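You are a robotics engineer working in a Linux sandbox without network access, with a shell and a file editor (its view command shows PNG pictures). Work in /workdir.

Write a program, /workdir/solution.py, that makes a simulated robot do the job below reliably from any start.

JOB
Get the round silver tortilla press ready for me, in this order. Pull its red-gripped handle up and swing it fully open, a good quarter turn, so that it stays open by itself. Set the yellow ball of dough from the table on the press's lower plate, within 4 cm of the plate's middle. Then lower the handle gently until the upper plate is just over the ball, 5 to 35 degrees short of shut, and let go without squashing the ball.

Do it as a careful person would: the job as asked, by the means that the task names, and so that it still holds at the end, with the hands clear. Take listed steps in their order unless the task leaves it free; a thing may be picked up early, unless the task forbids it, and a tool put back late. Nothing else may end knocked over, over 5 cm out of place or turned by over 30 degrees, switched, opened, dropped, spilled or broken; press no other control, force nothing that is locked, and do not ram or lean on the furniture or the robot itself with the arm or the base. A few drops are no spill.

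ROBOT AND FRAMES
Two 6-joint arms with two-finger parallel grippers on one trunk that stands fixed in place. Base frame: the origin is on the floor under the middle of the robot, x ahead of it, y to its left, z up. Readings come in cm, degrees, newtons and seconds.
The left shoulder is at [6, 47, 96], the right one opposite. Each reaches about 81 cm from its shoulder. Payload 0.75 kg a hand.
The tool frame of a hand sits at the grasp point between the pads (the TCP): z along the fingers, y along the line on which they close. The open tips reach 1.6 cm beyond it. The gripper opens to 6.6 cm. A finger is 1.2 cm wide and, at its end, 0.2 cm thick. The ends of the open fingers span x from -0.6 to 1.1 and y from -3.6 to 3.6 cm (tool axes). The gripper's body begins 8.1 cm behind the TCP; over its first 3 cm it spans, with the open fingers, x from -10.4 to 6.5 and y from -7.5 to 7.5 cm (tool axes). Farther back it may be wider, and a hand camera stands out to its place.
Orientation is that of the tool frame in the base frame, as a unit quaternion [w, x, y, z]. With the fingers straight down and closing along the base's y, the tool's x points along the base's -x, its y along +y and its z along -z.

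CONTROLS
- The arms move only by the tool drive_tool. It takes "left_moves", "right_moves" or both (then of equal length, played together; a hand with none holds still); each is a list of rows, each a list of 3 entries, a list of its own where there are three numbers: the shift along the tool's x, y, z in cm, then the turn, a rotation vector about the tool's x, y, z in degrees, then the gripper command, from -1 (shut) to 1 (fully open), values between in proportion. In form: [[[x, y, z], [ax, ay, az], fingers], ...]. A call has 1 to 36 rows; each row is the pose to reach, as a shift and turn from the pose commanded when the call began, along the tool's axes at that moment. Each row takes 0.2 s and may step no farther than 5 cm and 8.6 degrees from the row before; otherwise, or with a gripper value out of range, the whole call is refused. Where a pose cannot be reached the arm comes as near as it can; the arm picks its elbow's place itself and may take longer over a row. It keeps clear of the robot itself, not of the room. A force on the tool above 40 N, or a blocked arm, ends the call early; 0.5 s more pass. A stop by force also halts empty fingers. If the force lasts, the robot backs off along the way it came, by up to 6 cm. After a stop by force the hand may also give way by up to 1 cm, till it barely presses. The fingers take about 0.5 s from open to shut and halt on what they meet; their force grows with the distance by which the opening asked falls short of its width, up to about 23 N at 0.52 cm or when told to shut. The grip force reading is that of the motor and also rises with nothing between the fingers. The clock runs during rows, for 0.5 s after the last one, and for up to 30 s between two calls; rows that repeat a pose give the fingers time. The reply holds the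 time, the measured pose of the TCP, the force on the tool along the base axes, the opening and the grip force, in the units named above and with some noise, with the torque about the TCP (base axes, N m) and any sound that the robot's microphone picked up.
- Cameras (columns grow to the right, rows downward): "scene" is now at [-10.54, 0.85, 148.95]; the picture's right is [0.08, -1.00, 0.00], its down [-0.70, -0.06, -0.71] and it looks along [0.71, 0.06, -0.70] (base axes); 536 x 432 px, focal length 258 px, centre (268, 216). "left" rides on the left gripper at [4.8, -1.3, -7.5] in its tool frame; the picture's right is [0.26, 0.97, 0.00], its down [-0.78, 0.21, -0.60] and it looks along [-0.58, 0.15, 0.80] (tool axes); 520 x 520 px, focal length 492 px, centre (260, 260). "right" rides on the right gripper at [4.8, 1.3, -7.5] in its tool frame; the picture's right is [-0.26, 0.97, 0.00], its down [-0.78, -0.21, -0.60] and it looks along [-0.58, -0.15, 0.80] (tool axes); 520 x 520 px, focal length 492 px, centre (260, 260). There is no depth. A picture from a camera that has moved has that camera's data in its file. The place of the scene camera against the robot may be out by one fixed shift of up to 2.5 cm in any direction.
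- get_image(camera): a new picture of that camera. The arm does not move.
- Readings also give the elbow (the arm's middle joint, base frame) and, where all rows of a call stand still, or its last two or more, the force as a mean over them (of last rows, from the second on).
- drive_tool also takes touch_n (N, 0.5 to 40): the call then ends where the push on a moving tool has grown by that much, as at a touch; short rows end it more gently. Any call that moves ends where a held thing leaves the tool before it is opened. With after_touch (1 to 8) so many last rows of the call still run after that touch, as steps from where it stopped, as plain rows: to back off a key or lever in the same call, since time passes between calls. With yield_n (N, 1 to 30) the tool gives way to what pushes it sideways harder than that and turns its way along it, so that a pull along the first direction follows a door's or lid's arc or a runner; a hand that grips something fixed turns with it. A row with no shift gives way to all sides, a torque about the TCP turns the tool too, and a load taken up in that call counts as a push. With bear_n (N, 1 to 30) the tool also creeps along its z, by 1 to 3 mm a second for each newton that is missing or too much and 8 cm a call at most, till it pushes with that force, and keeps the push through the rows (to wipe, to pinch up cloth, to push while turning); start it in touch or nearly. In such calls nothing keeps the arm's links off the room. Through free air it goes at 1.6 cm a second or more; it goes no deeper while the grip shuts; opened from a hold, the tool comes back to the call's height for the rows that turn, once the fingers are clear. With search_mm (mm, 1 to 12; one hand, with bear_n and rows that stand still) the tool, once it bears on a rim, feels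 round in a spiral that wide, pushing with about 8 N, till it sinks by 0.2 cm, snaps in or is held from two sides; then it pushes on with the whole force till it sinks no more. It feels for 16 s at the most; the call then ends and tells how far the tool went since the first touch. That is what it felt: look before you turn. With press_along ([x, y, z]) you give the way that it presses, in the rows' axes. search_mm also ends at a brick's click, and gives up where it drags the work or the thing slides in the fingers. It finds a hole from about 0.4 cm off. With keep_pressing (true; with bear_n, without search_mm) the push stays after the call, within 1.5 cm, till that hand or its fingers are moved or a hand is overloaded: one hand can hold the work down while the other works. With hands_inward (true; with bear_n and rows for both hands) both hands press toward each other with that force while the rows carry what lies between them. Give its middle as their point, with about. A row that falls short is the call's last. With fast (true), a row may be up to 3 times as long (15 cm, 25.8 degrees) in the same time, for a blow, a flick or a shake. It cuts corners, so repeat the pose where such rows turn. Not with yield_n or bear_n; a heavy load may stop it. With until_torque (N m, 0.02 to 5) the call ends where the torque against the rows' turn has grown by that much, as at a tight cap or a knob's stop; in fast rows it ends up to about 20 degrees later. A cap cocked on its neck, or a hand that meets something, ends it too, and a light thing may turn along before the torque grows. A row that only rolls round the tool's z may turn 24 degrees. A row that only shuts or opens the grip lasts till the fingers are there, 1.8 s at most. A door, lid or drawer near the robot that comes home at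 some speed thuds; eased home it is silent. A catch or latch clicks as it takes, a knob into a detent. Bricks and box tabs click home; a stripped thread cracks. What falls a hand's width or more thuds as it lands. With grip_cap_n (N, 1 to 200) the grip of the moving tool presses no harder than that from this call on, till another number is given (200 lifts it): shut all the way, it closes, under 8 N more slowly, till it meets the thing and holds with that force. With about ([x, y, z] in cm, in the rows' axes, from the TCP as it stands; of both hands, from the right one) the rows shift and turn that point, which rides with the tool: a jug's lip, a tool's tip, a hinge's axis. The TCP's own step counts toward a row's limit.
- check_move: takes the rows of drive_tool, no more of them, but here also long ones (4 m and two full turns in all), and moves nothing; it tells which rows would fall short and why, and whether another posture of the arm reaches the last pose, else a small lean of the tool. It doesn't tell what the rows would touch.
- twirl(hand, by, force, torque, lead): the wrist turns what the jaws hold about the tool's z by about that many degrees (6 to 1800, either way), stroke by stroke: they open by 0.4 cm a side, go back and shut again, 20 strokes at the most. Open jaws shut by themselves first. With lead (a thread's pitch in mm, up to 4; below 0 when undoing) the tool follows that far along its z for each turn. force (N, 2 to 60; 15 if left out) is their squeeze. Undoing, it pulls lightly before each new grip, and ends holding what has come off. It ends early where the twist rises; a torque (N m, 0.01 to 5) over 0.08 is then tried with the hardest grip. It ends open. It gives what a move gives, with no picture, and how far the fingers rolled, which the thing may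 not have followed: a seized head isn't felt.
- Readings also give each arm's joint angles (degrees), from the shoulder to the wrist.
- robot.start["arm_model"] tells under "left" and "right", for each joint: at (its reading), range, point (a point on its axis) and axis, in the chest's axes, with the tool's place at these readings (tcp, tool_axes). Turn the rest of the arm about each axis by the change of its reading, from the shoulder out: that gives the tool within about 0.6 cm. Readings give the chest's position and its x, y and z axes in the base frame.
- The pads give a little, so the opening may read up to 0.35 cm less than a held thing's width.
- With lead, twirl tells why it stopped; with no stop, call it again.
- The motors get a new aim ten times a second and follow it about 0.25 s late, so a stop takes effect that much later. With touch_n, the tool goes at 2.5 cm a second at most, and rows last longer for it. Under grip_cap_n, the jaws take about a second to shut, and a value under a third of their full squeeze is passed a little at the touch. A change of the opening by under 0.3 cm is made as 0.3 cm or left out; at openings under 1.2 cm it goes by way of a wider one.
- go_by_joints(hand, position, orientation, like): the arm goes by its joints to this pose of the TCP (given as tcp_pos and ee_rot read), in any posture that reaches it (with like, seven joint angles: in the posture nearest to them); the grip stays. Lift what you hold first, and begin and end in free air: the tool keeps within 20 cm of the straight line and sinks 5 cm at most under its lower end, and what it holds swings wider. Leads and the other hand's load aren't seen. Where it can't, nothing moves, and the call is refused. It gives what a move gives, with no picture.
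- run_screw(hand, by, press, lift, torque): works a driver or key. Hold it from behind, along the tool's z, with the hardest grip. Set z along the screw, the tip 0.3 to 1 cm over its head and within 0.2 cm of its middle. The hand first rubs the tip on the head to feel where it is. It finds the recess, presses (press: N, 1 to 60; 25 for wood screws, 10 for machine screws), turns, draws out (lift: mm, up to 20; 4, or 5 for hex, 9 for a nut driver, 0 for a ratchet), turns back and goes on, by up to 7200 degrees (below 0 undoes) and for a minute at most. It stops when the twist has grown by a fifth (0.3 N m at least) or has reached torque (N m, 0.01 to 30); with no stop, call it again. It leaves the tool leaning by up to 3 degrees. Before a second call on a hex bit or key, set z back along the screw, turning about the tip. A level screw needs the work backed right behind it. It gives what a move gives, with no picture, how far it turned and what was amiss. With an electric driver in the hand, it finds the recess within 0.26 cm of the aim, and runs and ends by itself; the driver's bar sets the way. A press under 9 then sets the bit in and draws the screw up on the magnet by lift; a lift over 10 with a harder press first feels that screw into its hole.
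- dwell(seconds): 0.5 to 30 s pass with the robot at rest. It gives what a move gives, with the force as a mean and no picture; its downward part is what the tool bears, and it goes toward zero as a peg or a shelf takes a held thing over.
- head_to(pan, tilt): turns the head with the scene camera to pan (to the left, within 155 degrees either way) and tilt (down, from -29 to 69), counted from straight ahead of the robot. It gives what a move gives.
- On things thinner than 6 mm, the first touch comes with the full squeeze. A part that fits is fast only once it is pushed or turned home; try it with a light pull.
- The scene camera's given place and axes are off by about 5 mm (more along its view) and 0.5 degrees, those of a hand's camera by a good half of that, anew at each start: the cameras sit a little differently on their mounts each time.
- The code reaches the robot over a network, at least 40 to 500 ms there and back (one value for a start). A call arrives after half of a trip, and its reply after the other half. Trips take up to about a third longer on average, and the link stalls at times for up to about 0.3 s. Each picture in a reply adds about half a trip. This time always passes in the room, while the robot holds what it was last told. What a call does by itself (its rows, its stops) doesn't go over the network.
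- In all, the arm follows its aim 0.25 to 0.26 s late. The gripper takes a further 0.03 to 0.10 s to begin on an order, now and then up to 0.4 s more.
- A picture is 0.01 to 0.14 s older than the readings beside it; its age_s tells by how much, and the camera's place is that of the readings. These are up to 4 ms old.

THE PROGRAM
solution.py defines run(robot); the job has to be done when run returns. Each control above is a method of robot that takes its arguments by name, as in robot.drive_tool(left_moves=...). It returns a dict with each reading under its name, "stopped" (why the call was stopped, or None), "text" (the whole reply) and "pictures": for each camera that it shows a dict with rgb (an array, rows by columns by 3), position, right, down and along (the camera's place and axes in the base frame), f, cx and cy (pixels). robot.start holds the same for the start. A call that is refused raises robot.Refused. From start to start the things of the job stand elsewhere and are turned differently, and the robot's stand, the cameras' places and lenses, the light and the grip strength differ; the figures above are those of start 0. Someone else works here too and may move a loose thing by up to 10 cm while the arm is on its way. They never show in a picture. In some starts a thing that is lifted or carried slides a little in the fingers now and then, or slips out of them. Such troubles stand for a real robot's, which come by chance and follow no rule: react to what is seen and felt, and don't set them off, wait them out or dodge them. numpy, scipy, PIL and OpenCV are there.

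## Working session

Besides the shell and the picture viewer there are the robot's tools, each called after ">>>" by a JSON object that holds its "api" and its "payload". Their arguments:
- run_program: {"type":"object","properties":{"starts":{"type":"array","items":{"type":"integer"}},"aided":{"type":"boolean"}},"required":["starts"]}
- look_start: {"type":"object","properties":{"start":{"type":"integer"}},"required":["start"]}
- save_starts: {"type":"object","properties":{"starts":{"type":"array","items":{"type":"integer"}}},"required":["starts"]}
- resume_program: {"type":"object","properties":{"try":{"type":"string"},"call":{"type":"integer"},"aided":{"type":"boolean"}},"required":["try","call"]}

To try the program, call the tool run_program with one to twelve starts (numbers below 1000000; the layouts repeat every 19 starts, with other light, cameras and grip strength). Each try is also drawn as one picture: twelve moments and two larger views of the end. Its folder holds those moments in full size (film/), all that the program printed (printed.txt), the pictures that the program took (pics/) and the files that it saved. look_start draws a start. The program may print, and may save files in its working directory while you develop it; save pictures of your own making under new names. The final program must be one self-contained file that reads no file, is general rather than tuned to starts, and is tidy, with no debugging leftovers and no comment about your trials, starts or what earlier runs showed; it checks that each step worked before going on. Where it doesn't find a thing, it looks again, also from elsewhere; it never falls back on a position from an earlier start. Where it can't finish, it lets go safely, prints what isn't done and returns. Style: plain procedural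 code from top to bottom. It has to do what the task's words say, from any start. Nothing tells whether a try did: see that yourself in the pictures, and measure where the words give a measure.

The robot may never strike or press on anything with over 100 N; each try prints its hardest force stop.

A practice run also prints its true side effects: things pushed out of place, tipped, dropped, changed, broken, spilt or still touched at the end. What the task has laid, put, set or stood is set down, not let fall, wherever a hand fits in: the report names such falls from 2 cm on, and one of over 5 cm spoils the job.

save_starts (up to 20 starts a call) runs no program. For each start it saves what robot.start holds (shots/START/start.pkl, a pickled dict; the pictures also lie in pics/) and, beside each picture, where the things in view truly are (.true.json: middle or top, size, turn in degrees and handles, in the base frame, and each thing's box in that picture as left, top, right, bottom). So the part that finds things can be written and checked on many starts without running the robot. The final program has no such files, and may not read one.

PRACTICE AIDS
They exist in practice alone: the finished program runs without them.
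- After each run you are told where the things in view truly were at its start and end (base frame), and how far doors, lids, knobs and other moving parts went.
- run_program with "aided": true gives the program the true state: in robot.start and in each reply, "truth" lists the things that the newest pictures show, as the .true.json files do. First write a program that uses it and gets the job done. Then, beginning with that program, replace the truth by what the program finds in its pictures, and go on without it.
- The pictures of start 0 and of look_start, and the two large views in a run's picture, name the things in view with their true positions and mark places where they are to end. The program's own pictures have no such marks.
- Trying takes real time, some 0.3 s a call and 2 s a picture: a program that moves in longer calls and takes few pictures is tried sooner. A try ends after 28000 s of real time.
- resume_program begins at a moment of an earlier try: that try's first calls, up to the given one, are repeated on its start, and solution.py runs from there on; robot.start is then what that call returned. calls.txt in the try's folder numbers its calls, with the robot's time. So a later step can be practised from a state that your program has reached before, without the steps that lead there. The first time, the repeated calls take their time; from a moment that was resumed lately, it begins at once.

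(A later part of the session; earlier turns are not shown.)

View /tmp/m.png

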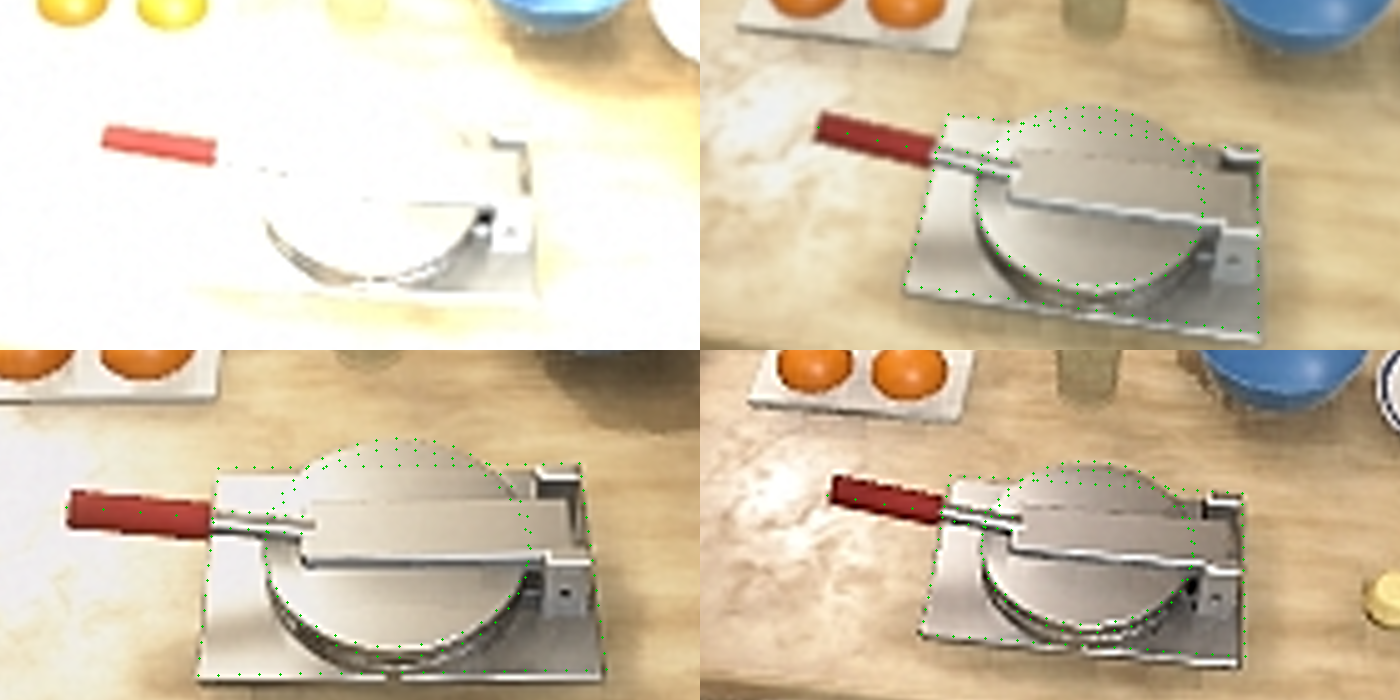

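```bash
cd /workdir; ls; ls dev runs; cat dev/p1_base.py
```

```text
dev
pics
runs
shots
solution.py
start0
dev:
__pycache__
aik.py
fitdim.py
kin.py
lib.py
mont.py
ov.py
p1_base.py
p2_vision.py
show.py
study.py
t_scene.py
vis.py

runs:
002_start0
003_start7
004_start26
004_start45
004_start64
004_start83
005_start7
006_start0
007_start0
"""Open the tortilla press, set the dough ball on its plate and lower the handle onto it.

Lengths are in cm and angles in degrees. The scene camera gives the rough places and checks
each step; the hand cameras guide the last centimetres of each grasp.
"""
import itertools
from types import SimpleNamespace

import cv2
import numpy as np
from scipy.ndimage import map_coordinates
from scipy.optimize import least_squares
from scipy.spatial.transform import Rotation

# The press in its own frame: origin on the table under the plate's middle, x along the hinge,
# y toward the handle. The parts of the lever are given as they lie when it is shut.
TABLE_Z = 76.0
BASE = np.array([[-8.5, -12.8, 0.0], [8.5, 12.4, 1.1]])
PLATE_RADIUS = 8.5
PLATE_Z = 2.8
LID_Z = 4.2
PIVOT = np.array([0.0, -10.3, 4.0])
GRIP = np.array([0.0, 16.0, 7.3])
GRIP_SLOPE = 9.5
GRIP_LENGTH = 9.0
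GRIP_RADIUS = 1.28
FULLY_OPEN = 105.0
STAYS_UP = 86.0

# The ball is a barrel: (radius, height over its middle) of the rings that span it.
BALL_RINGS = [(1.55, -1.6), (2.15, -0.85), (2.35, 0.0), (2.15, 0.85), (1.55, 1.6)]
BALL_RADIUS = 2.35
BALL_HALF_HEIGHT = 1.6

# The robot. SIDE is the sign of an arm's y, and BODY holds balls (x, y, z, radius) that cover
# an open hand in its tool frame.
SIDE = {"left": 1, "right": -1}
UPPER_ARM = np.hypot(6.0, 30.0)
UPPER_ARM_BEND = np.arctan2(6.0, 30.0)
FOREARM = 30.0
HAND_LENGTH = 19.97
JAW_SPAN = 6.6
BODY = np.array(
    [(0, y * 3.4, 1.2, 0.5) for y in (-1, 1)]
    + [(0, y * 4.0, -1.5, 1.3) for y in (-1, 1)]
    + [(x * 1.2, y * 4.7, -5.0, 1.5) for x in (-1, 1) for y in (-1, 1)]
    + [(0, y, -9.0, 2.4) for y in (-6, -3, 0, 3, 6)]
    + [(4.8, y, -8.5, 2.0) for y in (-1.0, 1.0)]
    + [(x, 0, -11.5, 2.6) for x in (-5.0, -9.2)]
    + [(0, 0, z, 3.5) for z in (-13, -17, -20)])
DOWN = np.diag([-1.0, 1.0, -1.0])


class NotDone(Exception):
    """A step that could not be finished."""


# ---------------------------------------------------------------- geometry

def turn(axis, degrees):
    """Rotation matrices about one axis, for an angle or an array of angles."""
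    angle = np.radians(np.asarray(degrees, float))
    i = "xyz".index(axis)
    j, k = (i + 1) % 3, (i + 2) % 3
    rot = np.zeros(angle.shape + (3, 3))
    rot[..., i, i] = 1.0
    rot[..., j, j] = rot[..., k, k] = np.cos(angle)
    rot[..., k, j] = np.sin(angle)
    rot[..., j, k] = -np.sin(angle)
    return rot


def rotate(rot, vector):
    return (rot @ np.asarray(vector, float)[..., None])[..., 0]


def inverse(rot):
    return np.swapaxes(rot, -1, -2)


def norm(vector):
    return np.linalg.norm(vector, axis=-1)


def as_vector(rot):
    return Rotation.from_matrix(rot).as_rotvec(degrees=True)


def as_matrix(vector):
    return Rotation.from_rotvec(vector, degrees=True).as_matrix()


def ring(radius, z, count=32):
    angle = np.linspace(0, 2 * np.pi, count, endpoint=False)
    return np.c_[radius * np.cos(angle), radius * np.sin(angle), np.full(count, z)]


def swung(points, angle):
    """Points of the lever, in the press's frame, when it is opened by this angle."""
    return PIVOT + rotate(turn("x", angle), np.asarray(points) - PIVOT)


def from_press(press, points):
    return press.origin + rotate(turn("z", press.yaw), points)


def to_press(press, points):
    return (points - press.origin) @ turn("z", press.yaw)


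def grip_axes(press, angle):
    """The grip's axes in the base frame; y runs along it to its free end."""
    return turn("z", press.yaw) @ turn("x", np.asarray(angle) + GRIP_SLOPE)


# ---------------------------------------------------------------- the arm as a model

def shoulder(hand):
    return np.array([6.0, 47.0 * SIDE[hand], 96.0])


def forward(hand, joints):
    """The tool's place and axes for six joint angles."""
    pan, lift, bend, roll, pitch, spin = np.moveaxis(joints, -1, 0)
    sign = -SIDE[hand]
    upper = turn("z", sign * pan) @ turn("y", lift)
    fore = upper @ turn("y", bend)
    rot = fore @ turn("z", sign * roll) @ turn("y", pitch) @ turn("z", sign * spin)
    wrist = shoulder(hand) + upper @ [6.0, 0.0, 30.0] + FOREARM * fore[..., 2]
    return wrist + HAND_LENGTH * rot[..., 2], rot


def posture(hand, pos, rot):
    """Joint angles for a tool pose, with the wrist's and the elbow's places."""
    wrist = pos - HAND_LENGTH * rot[..., 2]
    x, y, z = np.moveaxis(wrist - shoulder(hand), -1, 0)
    span = np.clip(np.sqrt(x * x + y * y + z * z), 5.0, UPPER_ARM + FOREARM - 1e-3)
    pan, slope = np.degrees(np.arctan2(y, x)), np.arctan2(np.hypot(x, y), z)
    at_shoulder = np.arccos((UPPER_ARM ** 2 + span ** 2 - FOREARM ** 2) / (2 * UPPER_ARM * span))
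    at_wrist = np.arccos((FOREARM ** 2 + span ** 2 - UPPER_ARM ** 2) / (2 * FOREARM * span))
    lift = np.degrees(slope - at_shoulder - UPPER_ARM_BEND)
    fore_slope = np.degrees(slope + at_wrist)
    fore = turn("z", pan) @ turn("y", fore_slope)
    rest = inverse(fore) @ rot
    roll = np.degrees(np.arctan2(rest[..., 1, 2], rest[..., 0, 2]))
    pitch = np.degrees(np.arccos(np.clip(rest[..., 2, 2], -1, 1)))
    spin = np.degrees(np.arctan2(rest[..., 2, 1], -rest[..., 2, 0]))
    sign = -SIDE[hand]
    joints = np.stack([sign * pan, lift, fore_slope - lift, sign * roll, pitch, sign * spin], -1)
    return joints, wrist, wrist - FOREARM * fore[..., 2]


def ease(hand, pos, rot):
    """How easily the arm follows a path (last axis), in cm or the like; below 0 it can't."""
    joints, wrist, _ = posture(hand, pos, rot)
    _, lift, bend, roll, pitch, spin = np.moveaxis(joints, -1, 0)
    margins = [59.8 - norm(wrist - shoulder(hand)), (69 - lift) / 2.5, (165 - bend) / 4,
               (pitch - 12) / 4, (124 - pitch) / 3, (170 - abs(roll)) / 6, (170 - abs(spin)) / 6]
    jump = abs(np.diff(joints, axis=-2)).max(axis=(-1, -2), initial=0)
    return np.where(jump > 100, -9.0, np.min(margins, axis=(0, -1)))


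def box_distance(points, low, high):
    return norm(np.maximum(np.maximum(np.asarray(low) - points, points - np.asarray(high)), 0))


def disc_distance(points, low, high):
    outside = np.maximum(norm(points[..., :2]) - PLATE_RADIUS, 0)
    return np.hypot(outside, np.maximum(np.maximum(low - points[..., 2], points[..., 2] - high), 0))


def press_distance(local, angle):
    """Distance of points in the press's frame from the press without its handle."""
    lever = (local - PIVOT) @ turn("x", angle) + PIVOT
    return np.min([box_distance(local, *BASE), disc_distance(local, 0, PLATE_Z),
                   box_distance(local, [-4.2, -11.8, 0], [4.2, -8.8, 7.0]),
                   disc_distance(lever, PLATE_Z, LID_Z + 0.2),
                   box_distance(lever, [-2.2, -11.0, 4.0], [2.2, 6.0, 5.6])], axis=0)


def clearance(hand, pos, rot, press, angle, purpose):
    """Free space round hand and forearm at each pose.

    At the "handle" the fingers may be at the handle, and at the "ball" they may be near the table
    and the press. On "travel" the hand also keeps above whatever stands behind the press.
    """
    _, wrist, elbow = posture(hand, pos, rot)
    forearm = wrist[..., None, :] + np.linspace(0.2, 1, 5)[:, None] * (elbow - wrist)[..., None, :]
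    points = np.concatenate([pos[..., None, :] + BODY[:, :3] @ inverse(rot), forearm], axis=-2)
    radii = np.r_[BODY[:, 3], np.full(5, 3.5)]
    local = to_press(press, points)
    gaps = [local[..., 2], press_distance(local, angle),
            box_distance(points, [-50, -80, 0], [18, 80, 84])]
    if purpose != "handle":
        along = ((local - PIVOT) @ turn("x", angle) + PIVOT - GRIP) @ turn("x", GRIP_SLOPE)
        gaps.append(box_distance(along, [0, -10, 0], [0, GRIP_LENGTH / 2, 0]) - GRIP_RADIUS)
    if purpose == "travel":
        behind = points - press.origin
        gaps.append(box_distance(behind, [15, -99, 0], [99, 99, 11]))
        gaps.append(box_distance(behind, [27, -99, 0], [99, 99, 45]))
    gap = np.min(gaps, axis=0) - radii
    if purpose == "ball":
        gap[..., :4] += 2.0
    return gap.min(axis=-1)
```

```bash
cd /workdir; cat dev/p2_vision.py; cat dev/t_scene.py dev/show.py dev/mont.py dev/ov.py
```

```text
# ---------------------------------------------------------------- pictures

def project(pic, points):
    offset = np.asarray(points, float) - pic["position"]
    depth = np.maximum(offset @ pic["along"], 0.5)
    return np.stack([pic["cx"] + pic["f"] * (offset @ pic["right"]) / depth,
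                     pic["cy"] + pic["f"] * (offset @ pic["down"]) / depth], -1)


def on_level(pic, pixels, z):
    """Where the rays through these pixels meet the height z."""
    pixels = np.asarray(pixels, float)
    ray = (pic["along"] + (pixels[..., :1] - pic["cx"]) / pic["f"] * pic["right"]
           + (pixels[..., 1:] - pic["cy"]) / pic["f"] * pic["down"])
    return pic["position"] + ray * ((z - pic["position"][2]) / ray[..., 2])[..., None]


def sample(image, pixels, outside=0.0):
    return map_coordinates(image, [pixels[..., 1] - 0.5, pixels[..., 0] - 0.5], order=1, cval=outside)


def log_colours(pic, blur):
    smooth = cv2.GaussianBlur(np.asarray(pic["rgb"], np.float32), (0, 0), blur)
    return np.moveaxis(np.log(smooth + 10.0), -1, 0)


def redness(pic, blur):
    red, green, blue = log_colours(pic, blur)
    return red - green - 1.5 * abs(green - blue)


def yellowness(pic, blur):
    red, green, blue = log_colours(pic, blur)
    return green - blue - 1.5 * abs(red - green)


def press_edges():
    """Short strokes (from, to) along the edges of the base, the plate and the lever."""
    def strokes(corners, counts):
        pairs = zip(corners, np.roll(corners, -1, axis=0), counts)
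        line = np.vstack([np.linspace(a, b, n, endpoint=False) for a, b, n in pairs])
        return np.stack([line, np.roll(line, -1, axis=0)], axis=1)

    (x0, y0, _), (x1, y1, z) = BASE
    base = strokes(np.array([[x0, y0, z], [x1, y0, z], [x1, y1, z], [x0, y1, z]]), [14, 20, 14, 20])
    plate = strokes(ring(PLATE_RADIUS, PLATE_Z, 40), [1] * 40)
    lid = strokes(ring(PLATE_RADIUS, LID_Z, 40), [1] * 40)
    rod = np.linspace([0, 6.0, 5.6], [0, 11.5, 6.55], 6)
    rod = np.vstack([np.stack([rod[:-1], rod[1:]], axis=1) + [x, 0, 0] for x in (-0.7, 0.7)])
    return np.vstack([base, plate]), np.vstack([lid, rod])


def press_match(pic, slopes, red, guesses):
    """How well each guess (x, y, yaw, lever angle) agrees with the edges and the red in a picture."""
    def pixels(points):
        origin = np.c_[guesses[:, :2], np.full(len(guesses), TABLE_Z)]
        return project(pic, origin[:, None] + points @ inverse(turn("z", guesses[:, 2])))

    def lever(points):
        return PIVOT + (points.reshape(-1, 3) - PIVOT) @ inverse(turn("x", guesses[:, 3]))

    fixed, moving = press_edges()
    ends = np.concatenate([pixels(fixed.reshape(-1, 3)), pixels(lever(moving))], axis=1)
    middle, way = (ends[:, ::2] + ends[:, 1::2]) / 2, ends[:, 1::2] - ends[:, ::2]
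    way /= norm(way)[..., None] + 1e-9
    strength = 0.0
    for by_row, by_column in slopes:
        dv, du = sample(by_row, middle), sample(by_column, middle)
        across, along = du * way[..., 1] - dv * way[..., 0], du * way[..., 0] + dv * way[..., 1]
        strength = strength + across ** 2 - along ** 2
    strength = np.sqrt(np.maximum(strength, 0))
    edges = (strength / (strength + 0.03)).mean(axis=1)

    axis = GRIP + np.outer([-5.3, 5.3, -3.9, -2.6, -1.3, 0, 1.3, 2.6, 3.9], turn("x", GRIP_SLOPE)[:, 1])
    seen = sample(red, pixels(lever(axis)))
    return edges, seen[:, 2:].mean(axis=1) - 0.5 * seen[:, :2].mean(axis=1)


def find_press(pic, known=None):
    """The press and its lever's angle in a picture taken from above, or None."""
    red = np.clip(redness(pic, 0.7) / 0.6, 0, 1)
    count, _, stats, centres = cv2.connectedComponentsWithStats((red > 0.55).astype(np.uint8))
    yaws = np.arange(-180, 180, 4.0) if known is None else known.yaw + np.arange(-20, 21, 2.0)
    angles = np.arange(0, FULLY_OPEN + 1, 7.5 if known is None else 2.5)
    yaw, angle = (grid.ravel() for grid in np.meshgrid(yaws, angles))
    grip = rotate(turn("z", yaw), swung(GRIP, angle))
    guesses = [np.empty((0, 4))]
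    for i in range(1, count):
        origin = on_level(pic, centres[i] + 0.5, TABLE_Z + grip[:, 2]) - grip
        area = stats[i, cv2.CC_STAT_AREA] * (norm(origin + grip - pic["position"]) / pic["f"]) ** 2
        likely = (area > 7) & (area < 60) & (abs(origin[:, 0] - 45) < 30) & (abs(origin[:, 1]) < 50)
        if known is not None:
            likely &= norm(origin[:, :2] - known.origin[:2]) < 15
        guesses.append(np.c_[origin[:, :2], yaw, angle][likely])
    guesses = np.vstack(guesses)
    if not len(guesses):
        return None

    def slopes_at(blur):
        r, g, b = log_colours(pic, blur)
        return [np.gradient(0.6 * g), np.gradient(1.5 * (r - b))]

    edges, reds = press_match(pic, slopes_at(1.5), red, guesses)
    slopes, rng, fits = slopes_at(0.9), np.random.default_rng(0), []
    for best in guesses[np.argsort(-edges - 0.3 * reds)[:4]]:
        for spread in np.geomspace(1.0, 0.08, 8):
            tries = best + np.vstack([np.zeros(4), rng.normal(size=(90, 4)) * [0.7, 0.7, 2, 2.5] * spread])
            tries[:, 3] = np.clip(tries[:, 3], -2, FULLY_OPEN + 4)
            edges, reds = press_match(pic, slopes, red, tries)
            i = np.argmax(edges + 0.3 * reds)
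            best = tries[i]
        fits.append((edges[i] + 0.3 * reds[i], edges[i], reds[i], *best))
    _, edges, reds, x, y, yaw, angle = max(fits)
    if edges < 0.3 or reds < 0.4:
        return None
    return SimpleNamespace(origin=np.array([x, y, TABLE_Z]), yaw=yaw, angle=angle, match=(edges, reds))


def ball_match(pic, places, hidden=None):
    """How much yellower than its surroundings a ball at each place looks, and the level between."""
    middle = project(pic, places)
    size = BALL_RADIUS * pic["f"] / np.maximum((places - pic["position"]) @ pic["along"], 3.0)
    blur = float(np.clip(np.median(size) / 12, 0.7, 2.5))
    yellow, light = yellowness(pic, blur), log_colours(pic, blur)[1]
    if hidden is not None:
        yellow[hidden] = np.nan

    def values(image, radius, count):
        return sample(image, middle[:, None] + size[:, None, None] * ring(radius, 0, count)[:, :2], np.nan)

    def quantile(rows, share):
        seen = np.isfinite(rows).sum(axis=1)
        value = np.sort(rows, axis=1)[np.arange(len(rows)), (share * np.maximum(seen - 1, 0)).astype(int)]
        return np.where(seen >= 0.4 * rows.shape[1], value, np.nan)

    inner = np.hstack([values(yellow, 0.25, 5), values(yellow, 0.62, 12)])
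    outer = values(yellow, 1.4, 24)
    darker = quantile(values(light, 1.4, 12), 0.5) - quantile(values(light, 0.4, 7), 0.7)
    score = quantile(inner, 0.15) - quantile(outer, 0.85) - 0.5 * np.maximum(darker - 0.15, 0)
    return np.nan_to_num(score, nan=-1.0), (quantile(inner, 0.3) + quantile(outer, 0.6)) / 2


def rest_height(press, places):
    """Height of the ball's middle where it rests at these places: on table, base or lower plate."""
    local = to_press(press, places)
    on_base = np.all((local[..., :2] > BASE[0, :2]) & (local[..., :2] < BASE[1, :2]), axis=-1)
    floor = np.where(norm(local[..., :2]) < PLATE_RADIUS, PLATE_Z, np.where(on_base, BASE[1, 2], 0.0))
    return press.origin[2] + floor + BALL_HALF_HEIGHT


def find_ball(pic, press):
    """The ball's middle in a picture of the whole table, or None."""
    x, y = np.meshgrid(np.arange(-20, 24, 0.4), np.arange(-56, 40, 0.4))
    places = press.origin + np.c_[x.ravel(), y.ravel(), np.zeros(x.size)]
    places[:, 2] = rest_height(press, places)
    score, _ = ball_match(pic, places)
    best = np.argmax(score)
    if score[best] < 0.08:
        return None
    near = (norm(places[:, :2] - places[best, :2]) < 2) & (score > 0.6 * score[best])
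    return np.r_[places[near, :2].mean(axis=0), places[best, 2]]


def finger_mask(pic, pos, rot, opening):
    """The pixels that the hand's own fingers cover, with a margin."""
    mask = np.zeros(pic["rgb"].shape[:2], np.uint8)
    for side in (-1, 1):
        corners = [(x, side * (opening / 2 + y), z)
                   for z, xs, ys in ((1.7, (-0.6, 0.7), (0, 0.25)), (-4.5, (-2.6, 2.8), (0, 2.6)))
                   for x in xs for y in ys]
        pixels = project(pic, pos + np.array(corners) @ rot.T)
        cv2.fillConvexPoly(mask, cv2.convexHull(np.round(pixels).astype(np.int32)), 1)
    return cv2.dilate(mask, np.ones((35, 35), np.uint8)) > 0


def outline(mask, hidden, seed):
    """Free boundary pixels of the patch of a mask that most overlaps the convex polygon seed."""
    mask = cv2.morphologyEx(mask.astype(np.uint8), cv2.MORPH_OPEN, np.ones((5, 5), np.uint8))
    count, labels = cv2.connectedComponents(mask)
    wanted = cv2.fillConvexPoly(np.zeros_like(mask), cv2.convexHull(np.round(seed).astype(np.int32)), 1)
    overlap = np.bincount(labels[wanted > 0], minlength=count + 1)[1:]
    if overlap.max() < 150:
        return np.empty((0, 2))
    patch = (labels == 1 + np.argmax(overlap)).astype(np.uint8)
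    contours, _ = cv2.findContours(patch, cv2.RETR_EXTERNAL, cv2.CHAIN_APPROX_NONE)
    points = max(contours, key=len)[:, 0]
    inside = np.all((points > 3) & (points < np.array(mask.shape[::-1]) - 4), axis=1)
    return points[inside & ~hidden[points[:, 1], points[:, 0]]][::2] + 0.5


def fit_outline(pic, points, shape, start, doubt):
    """Fit the parameters of a convex shape to boundary pixels; also gives the share that fits."""
    def misses(values):
        corners = project(pic, shape(values))
        corners = corners[cv2.convexHull(corners.astype(np.float32), returnPoints=False)[:, 0]]
        sides = np.roll(corners, -1, axis=0) - corners
        normals = np.c_[sides[:, 1], -sides[:, 0]] / norm(sides)[:, None]
        return (points @ normals.T - (corners * normals).sum(axis=1)).max(axis=1) + 0.5

    values = np.array(start, float)
    for loss, scale in (("soft_l1", 6.0), ("cauchy", 2.0)):
        values = least_squares(lambda v: np.r_[misses(v), 4 * (v - start) / doubt], values,
                               loss=loss, f_scale=scale, x_scale=doubt, max_nfev=40).x
    return values, np.mean(abs(misses(values)) < 4)


def locate_grip(pic, hidden, middle, axes, doubt):
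    """The grip's middle and axes from a hand camera, given where it is expected; or None."""
    octagon = ring(GRIP_RADIUS, 0, 8) @ turn("z", 22.5)
    corners = np.vstack([octagon[:, [0, 2, 1]] + [0, end * GRIP_LENGTH / 2, 0] for end in (-1, 1)])

    def leaning(values):
        return axes @ as_matrix([values[3], 0, values[4]])

    def shape(values):
        return values[:3] + corners @ leaning(values).T

    seed = project(pic, middle + np.vstack([corners + [x, 0, z] for x in (-doubt, doubt)
                                            for z in (-doubt, doubt)]) @ axes.T)
    points = outline(redness(pic, 1.0) > 0.3, hidden, seed)
    if len(points) < 60:
        return None
    values, share = fit_outline(pic, points, shape, np.r_[middle, 0, 0], np.r_[[doubt] * 3, 4, 4])
    if share < 0.7 or norm(values[:3] - middle) > 4 * doubt + 1 or norm(values[3:]) > 25:
        return None
    return values[:3], leaning(values)


def locate_ball(pic, hidden, middle, doubt):
    """The ball's middle from a hand camera, given where it is expected; or None."""
    steps = np.linspace(-1, 1, 21)
    shifts = np.array(list(itertools.product(steps * doubt, steps * doubt, (-1, 0, 1))))
    score, level = ball_match(pic, middle + shifts, hidden)
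    best = np.argmax(score)
    if score[best] < 0.05:
        return None
    start = middle + shifts[best]
    barrel = np.vstack([ring(radius, z) for radius, z in BALL_RINGS])
    near = np.zeros(hidden.shape, np.uint8)
    around = np.round(project(pic, start + 1.6 * barrel)).astype(np.int32)
    cv2.fillConvexPoly(near, cv2.convexHull(around), 1)
    points = outline((yellowness(pic, 1.5) > level[best]) & (near > 0), hidden, project(pic, start + barrel / 2))
    if len(points) < 40:
        return None
    found, share = fit_outline(pic, points, lambda v: v + barrel, start, np.full(3, 1.5))
    return found if share > 0.55 and abs(found[2] - middle[2]) < 4.5 else None


import glob,json,pickle,time,sys
from vis import *
import vis
for d in sorted(glob.glob('/workdir/shots/*'),key=lambda s:int(s.split('/')[-1])):
    pic=pickle.load(open(d+'/start.pkl','rb'))['pictures']['scene']
    T={t['name']:t for t in json.load(open(d+'/pics/000_scene.true.json'))['things']}
    t=time.time();p=find_press(pic);t1=time.time()
    if p is None: print(d,'NONE');continue
    b=find_ball(pic,p);O=np.array(T['tortilla press lever']['pivot'])-PIVOT
    x, y = np.meshgrid(np.arange(-20, 24, 0.4), np.arange(-56, 40, 0.4))
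    pl = p.origin + np.c_[x.ravel(), y.ravel(), np.zeros(x.size)];pl[:,2]=rest_height(p,pl);sc,_=ball_match(pic,pl)
    far=norm(pl-b)>5 if b is not None else sc>-9
    print(d[15:],(p.origin-O)[:2].round(1),'yaw %.1f ang %.1f'%(p.yaw,p.angle),np.round(p.match,2),'ball rel',b is not None and ((b-T['masa ball']['centre'])-(p.origin-O))[:2].round(1),'score %.2f next %.2f'%(sc.max(),sc[far].max()),(pl[far][sc[far].argmax()]-p.origin).round(0),'%.1fs'%(t1-t))
import cv2,numpy as np
def draw_press(S,pic,p,k=5,w=70,h=50,centre=None):
    im=cv2.resize(np.ascontiguousarray(pic['rgb']),None,fx=k,fy=k,interpolation=cv2.INTER_CUBIC)
    if p is not None:
        f,m=S.press_edges()
        ax=S.GRIP+np.outer(np.linspace(-4.5,4.5,5),S.turn('x',S.GRIP_SLOPE)[:,1])
        for u in S.project(pic,S.from_press(p,np.vstack([f[:,0],S.swung(m[:,0],p.angle),S.swung(ax,p.angle)]))): cv2.circle(im,tuple(np.round(u*k-.5).astype(int)),1,(0,200,0),-1)
    u=(S.project(pic,centre if centre is not None else p.origin+[0,3,5])*k).astype(int)
    return im[u[1]-h*k:u[1]+h*k,u[0]-w*k:u[0]+w*k]
import sys,glob
from PIL import Image, ImageDraw
def mont(files,out,cols=3,size=None):
    ims=[Image.open(f).convert('RGB') for f in files]
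    w=size or 536;h=int(w*520/536)
    W=Image.new('RGB',(w*cols,h*((len(ims)+cols-1)//cols)))
    for i,(f,im) in enumerate(zip(files,ims)):
        k=w/536;im=im.resize((int(im.width*k),int(im.height*k)),Image.LANCZOS) if k!=1 else im
        ImageDraw.Draw(im).text((3,3),f.split('/')[-1],fill=(0,255,255))
        W.paste(im,(w*(i%cols),h*(i//cols)))
    W.save(out)
if __name__=='__main__':
    cols=int(sys.argv[1]);size=int(sys.argv[2]);mont(sys.argv[3:],'/tmp/m.png',cols,size)
import json,cv2,numpy as np
def cam(f):
    c=json.load(open(f[:-4]+'.json'))
    for k in('position','right','down','along'): c[k]=np.array(c[k])
    c['rgb']=cv2.imread(f)[:,:,::-1].copy();return c
def proj(c,X):
    d=np.asarray(X,float)-c['position'];z=d@c['along']
    return np.stack([c['cx']+c['f']*(d@c['right'])/z,c['cy']+c['f']*(d@c['down'])/z],-1)
```

```bash
cd /workdir; cat solution.py; cat dev/lib.py; cat dev/aik.py; cat dev/study.py; nproc; free -g
```

```text
import sys,os; sys.path.insert(0,'/workdir/dev')
from lib import *
from aik import grasp, ik
def aim(cam_pos,target,ydir,h):
    # tool pose whose camera looks at target
    s=1 if h=='left' else -1
    al=np.array([-.58,.15*s,.8]);c=np.array([4.8,-1.3*s,-7.5])
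    R=frame(np.array(target,float)-cam_pos,ydir)@frame(al,[0,1,0]).T
    return np.array(cam_pos)-R@c,R
def run(robot):
    g=Rig(robot)
    T={t['name']:t for t in robot.start['truth']}
    L=T['tortilla press lever'];P=np.array(L['pivot']);H=np.array(L['handles'][0]);B=np.array(T['masa ball']['centre'])
    g.last=robot.head_to(pan=0,tilt=50)
    g.joints('right',[30,-35,108],frame([0,0,-1],[0,1,0]))
    def tr(h,pose):
        try: g.joints(h,*pose);g.look(h)
        except robot.Refused as e: print('refused',e)
    tr('left',aim([25,8,108],[43,3,79],[0,1,0],'left'))
    tr('left',aim([22,16,100],[43,8,80],[0,1,0],'left'))
    tr('left',aim([32,25,100],[43,5,80],[1,1,0],'left'))
    g.joints('left',[30,40,110],frame([0,0,-1],[0,1,0]))
    for d in (18,9,4):
        R=frame([0,.5,-.866],[-1,0,0]);tr('right',(B-d*R[:,2],R))
    g.joints('right',[35,-25,105],frame([0,0,-1],[0,1,0]))
    R0=rx(8)@grasp(35,-30,-1);H=H+.3*R0[:,2]-[0,1.5,.2]
    at=lambda a:(P+rx(a)@(H-P),rx(a)@R0)
    g.joints('right',H-14*R0[:,2],R0);g.look('right')
    g.path('right',[(H-6*R0[:,2],R0)]);g.look('right')
    g.path('right',[(H,R0)]);g.look('right');g.look('scene')
    g.path('right',[(H,R0)],grip=-1,hold=3);g.look('right')
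    a0=0
    for a in (20,45,70,90,103):
        g.path('right',[at(b) for b in np.linspace(a0,a,max(2,abs(a-a0)//3+1))[1:]],step=1.5);g.look('scene');a0=a
    g.path('right',[g.cmd['right']],grip=1,hold=3);g.look('right')
    p,R=g.cmd['right']
    g.path('right',[(p-8*R[:,2],R)]);g.look('right');g.look('scene')
    tr('left',aim([30,18,105],[43,-5,85],[1,1,0],'left'))
import numpy as np
from scipy.spatial.transform import Rotation as Rot
class Rig:
    def __init__(s,robot):
        s.r=robot;s.last=robot.start;s.cmd={};s.grip={'left':1,'right':1}
        for h in ('left','right'): s.cmd[h]=s.pose(h)
    def pose(s,h):
        w,x,y,z=s.last[h+'_ee_rot']
        return np.array(s.last[h+'_tcp_pos'],float),Rot.from_quat([x,y,z,w]).as_matrix()
    def path(s,h,poses,grip=None,step=2.0,ang=6.0,hold=0,**kw):
        if grip is not None: s.grip[h]=grip
        p0,R0=s.cmd[h];seq=[]
        for p,R in poses:
            p=np.array(p,float)
            rv=Rot.from_matrix(R0.T@R).as_rotvec()
            n=max(1,int(np.ceil(max(np.linalg.norm(p-p0)/step,np.degrees(np.linalg.norm(rv))/ang))))
            for i in range(1,n+1): seq.append((p0+(p-p0)*i/n,R0@Rot.from_rotvec(rv*i/n).as_matrix()))
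            p0,R0=p,R
        seq+=[seq[-1]]*hold
        for k in range(0,len(seq),36):
            p0,R0=s.cmd[h]
            rows=[[(R0.T@(p-p0)).tolist(),np.degrees(Rot.from_matrix(R0.T@R).as_rotvec()).tolist(),s.grip[h]] for p,R in seq[k:k+36]]
            s.last=s.r.drive_tool(**{h+'_moves':rows},**kw)
            s.cmd[h]=seq[k:k+36][-1]
            if s.last['stopped']:
                print('STOP',s.last['stopped']);s.cmd[h]=s.pose(h);break
        s.rep(h)
    def rep(s,h):
        p,R=s.pose(h);pc,Rc=s.cmd[h]
        print(f"t={s.last['t']} {h} p={p.round(2)} err={(p-pc).round(2)} rerr={np.degrees(Rot.from_matrix(R@Rc.T).as_rotvec()).round(1)} F={s.last[h+'_ft_force']} T={s.last[h+'_torque']} w={s.last[h+'_gripper_width']} g={s.last[h+'_grasp_force']} q={s.last[h+'_joint angles']}")
        ex=[l for l in s.last['text'].split('\n') if not l.startswith(('left_','right_','chest','head pan','t:','left joints','right joints'))]
        if ex: print('   ',ex)
    def joints(s,h,p,R,**kw):
        x,y,z,w=Rot.from_matrix(R).as_quat()
        s.last=s.r.go_by_joints(hand=h,position=list(map(float,p)),orientation=[w,x,y,z],**kw);s.cmd[h]=(np.array(p,float),R);s.rep(h)
    def look(s,c):
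        r=s.r.get_image(camera=c)
        T={t['name']:t for t in r.get('truth',[])}
        L=T.get('tortilla press lever');B=T.get('masa ball')
        print('  look',c,'lever',L and L['now'],'ball',B and (B['centre'],B['size'],B['tilt']))
        return r['pictures'][c],T
def frame(z,y):
    z=np.array(z,float);z/=np.linalg.norm(z);y=np.array(y,float);y-=z*(y@z);y/=np.linalg.norm(y)
    return np.c_[np.cross(y,z),y,z]
def side(phi,sgn=1):
    f=np.radians(phi);return frame([0,-np.cos(f),-np.sin(f)],[sgn,0,0])
def rx(a): return Rot.from_euler('x',a,degrees=True).as_matrix()
import numpy as np
from scipy.spatial.transform import Rotation as Rot
from lib import frame, rx
def rz(a): c,s=np.cos(a),np.sin(a);return np.array([[c,-s,0],[s,c,0],[0,0,1]])
def ry(a): c,s=np.cos(a),np.sin(a);return np.array([[c,0,s],[0,1,0],[-s,0,c]])
U=np.hypot(6,30);OFF=np.arctan2(6,30)
def ik(h,p,R,flip=False):
    sg=-1 if h=='left' else 1
    S=np.array([6,-47*sg,96.]);W=p-19.97*R[:,2]-S
    d=np.linalg.norm(W)
    if d>U+30-1e-3 or d<5: return None
    q1=np.arctan2(W[1],W[0]);el=np.arctan2(np.hypot(W[0],W[1]),W[2])
    a=np.arccos((U*U+d*d-900)/(2*U*d));b=np.arccos((900+d*d-U*U)/(60*d))
    q2=el-a-OFF;q3=el+b-q2
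    M=(rz(q1)@ry(q2+q3)).T@R
    q5=np.arccos(np.clip(M[2,2],-1,1));q4=np.arctan2(M[1,2],M[0,2]);q6=np.arctan2(M[2,1],-M[2,0])
    if flip: q5=-q5;q4+=np.pi;q6+=np.pi
    w=lambda x:(x+np.pi)%(2*np.pi)-np.pi
    return np.degrees([sg*q1,q2,0,q3,sg*w(q4),q5,sg*w(q6)]),d
LO=np.array([-175,-104,-1,2,-175,-105,-175]);HI=np.array([175,70,1,178,175,126,175])
def grasp(beta,alpha,sgn):
    # lever along +y; beta: swing about the lever from above (0) to from the robot's side (90); alpha: lean toward the free end
    b,a=np.radians([beta,alpha])
    back=np.cos(a)*np.array([-np.sin(b),0,np.cos(b)])+np.sin(a)*np.array([0,1,0])
    return frame(-back,sgn*np.array([np.cos(b),0,np.sin(b)]))
BODY=np.array([[x,y,z] for x in(-10.4,6.5) for y in(-7.5,7.5) for z in(-8.1,-11.1)])
if __name__=='__main__':
    print(ik('left',np.array([37.85,28.67,91.42]),frame([0,-np.cos(np.radians(50)),-np.sin(np.radians(50))],[1,0,0])))
    for px,py in [(33,0),(38,5),(43,5),(43,0),(43,-5),(48,-5),(48,5)]:
        P=np.array([px,py-10.3,80]);h0=np.array([0,26.3,3.3])
        print('press',px,py)
        for h in('left','right'):
            print(h,'rows beta, cols alpha',list(range(-60,61,15)))
            for beta in range(15,121,15):
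                row=[]
                for alpha in range(-60,61,15):
                    R0=rx(8)@grasp(beta,alpha,1);ok=[]
                    for th in range(0,106,5):
                        p=P+rx(th)@h0;R=rx(th)@R0;r=ik(h,p,R)
                        W=p-20*R[:,2]
                        good=r is not None and r[1]<59 and r[0][1]<68 and abs(r[0][5])<120 and W[2]>84 and (W[0]>24 or W[2]>93) and p[2]+(BODY@R.T)[:,2].min()>78
                        if good: ok.append(th)
                    row.append(f'{min(ok):3d}-{max(ok):3d}' if ok else '   .   ')
                print(f'{beta:4d}',' '.join(row))
import numpy as np, itertools,sys
from lib import rx, frame
from aik import grasp
U=np.hypot(6,30);OFF=np.arctan2(6,30)
def ikv(h,p,R):
    sg=-1 if h=='left' else 1
    S=np.array([6,-47*sg,96.]);W=p-19.97*R[...,2]-S
    d=np.linalg.norm(W,axis=-1);dc=np.clip(d,5,U+30-1e-3)
    q1=np.arctan2(W[...,1],W[...,0]);el=np.arctan2(np.hypot(W[...,0],W[...,1]),W[...,2])
    a=np.arccos((U*U+dc*dc-900)/(2*U*dc));b=np.arccos((900+dc*dc-U*U)/(60*dc))
    q2=el-a-OFF;t=el+b
    c,s=np.cos(q1),np.sin(q1)
    F=np.stack([np.stack([c*np.cos(t),s*np.cos(t),-np.sin(t)],-1),np.stack([-s,c,0*c],-1),np.stack([c*np.sin(t),s*np.sin(t),np.cos(t)],-1)],-2)
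    M=F@R
    q5=np.arccos(np.clip(M[...,2,2],-1,1));q4=np.arctan2(M[...,1,2],M[...,0,2]);q6=np.arctan2(M[...,2,1],-M[...,2,0])
    return np.degrees(np.stack([sg*q1,q2,t-q2,sg*q4,q5,sg*q6],-1)),d,S+W,S+W-30*F[...,2,:]
def hand(h):
    s=1 if h=='right' else -1
    P=[(0,y*3.4,1.2,.5) for y in(-1,1)]+[(0,y*4,-1.5,1.3) for y in(-1,1)]+[(x*1.2,y*4.7,-5,1.5) for y in(-1,1) for x in (-1,1)]
    P+=[(0,y,-9,2.4) for y in(-6,-3,0,3,6)]+[(4.8,1.3*s,-8.5,2)]+[(x,0,-11.5,2.6) for x in(-5,-9.2)]+[(0,0,z,3.5) for z in(-13,-17,-20)]
    return np.array(P,float)
def box(X,lo,hi): return np.linalg.norm(np.maximum(np.maximum(np.array(lo)-X,X-np.array(hi)),0),axis=-1)
def disc(X,z0,z1): return np.hypot(np.maximum(np.hypot(X[...,0],X[...,1])-8.5,0),np.maximum(np.maximum(z0-X[...,2],X[...,2]-z1),0))
PIV=np.array([0,-10.3,4])
def clear(h,p,R,O,Rl,W,E):
    H=hand(h);X=p[...,None,:]+H[:,:3]@np.swapaxes(R,-1,-2)
    X=np.concatenate([X,np.stack([W+(E-W)*t for t in(.2,.4,.6,.8,1)],-2)],-2);rad=np.r_[H[:,3],[3.5]*5]
    Y=X-O;Z=(Y-PIV)@Rl+PIV
    D=np.stack([Y[...,2],box(X,[-50,-80,0],[18,80,84]),box(Y,[-8.5,-12.8,0],[8.5,12.4,1.2]),disc(Y,0,2.8),box(Y,[-4.2,-11.8,0],[4.2,-8.8,7]),disc(Z,3,4.4),box(Z,[-2.2,-11,4],[2.2,6,5.6])])
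    return (D.min(0)-rad).min(-1)
if __name__=='__main__':
  th=np.arange(0,106,5);RL=np.array([rx(t) for t in th])
  for px,py in [(33,0),(38,5),(43,5),(38,0),(43,0),(38,-5),(48,-5)]:
    O=np.array([px,py,76.]);print('press',px,py)
    for h in('left','right'):
        res=[]
        for beta,alpha,sgn,r in itertools.product(range(-40,181,10),range(-60,61,10),(1,-1),(-2,0,2)):
            R=RL@rx(9.5)@grasp(beta,alpha,sgn);p=O+PIV+RL@(np.array([0,26.3,3.3])+r*rx(9.5)[:,1])
            q,d,W,E=ikv(h,p,R);c=clear(h,p,R,O,RL,W,E)
            ok=(d<58.5)&(q[:,1]<66)&(q[:,4]>20)&(q[:,4]<120)&(c>1.5)
            for k,gp in itertools.groupby(range(len(th)),lambda i:ok[i]):
                gp=list(gp)
                if k: res.append((th[gp[0]],th[gp[-1]],beta,alpha,sgn,r))
        a=sorted([x for x in res if x[0]==0],key=lambda x:-x[1]);b=sorted([x for x in res if x[1]==105],key=lambda x:x[0]);c=sorted([x for x in res if x[0]<=20],key=lambda x:-x[1])
        f=lambda L:' '.join('%d-%d(b%d a%d s%d r%d)'%x for x in L[:3])
        print(' ',h,'| from0',f(a),'| to105',f(b),'| from20',f(c[:2]))
2
               total        used        free      shared  buff/cache   available
Mem:               3           0           3           0           0           3
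Swap:              0           0           0
```

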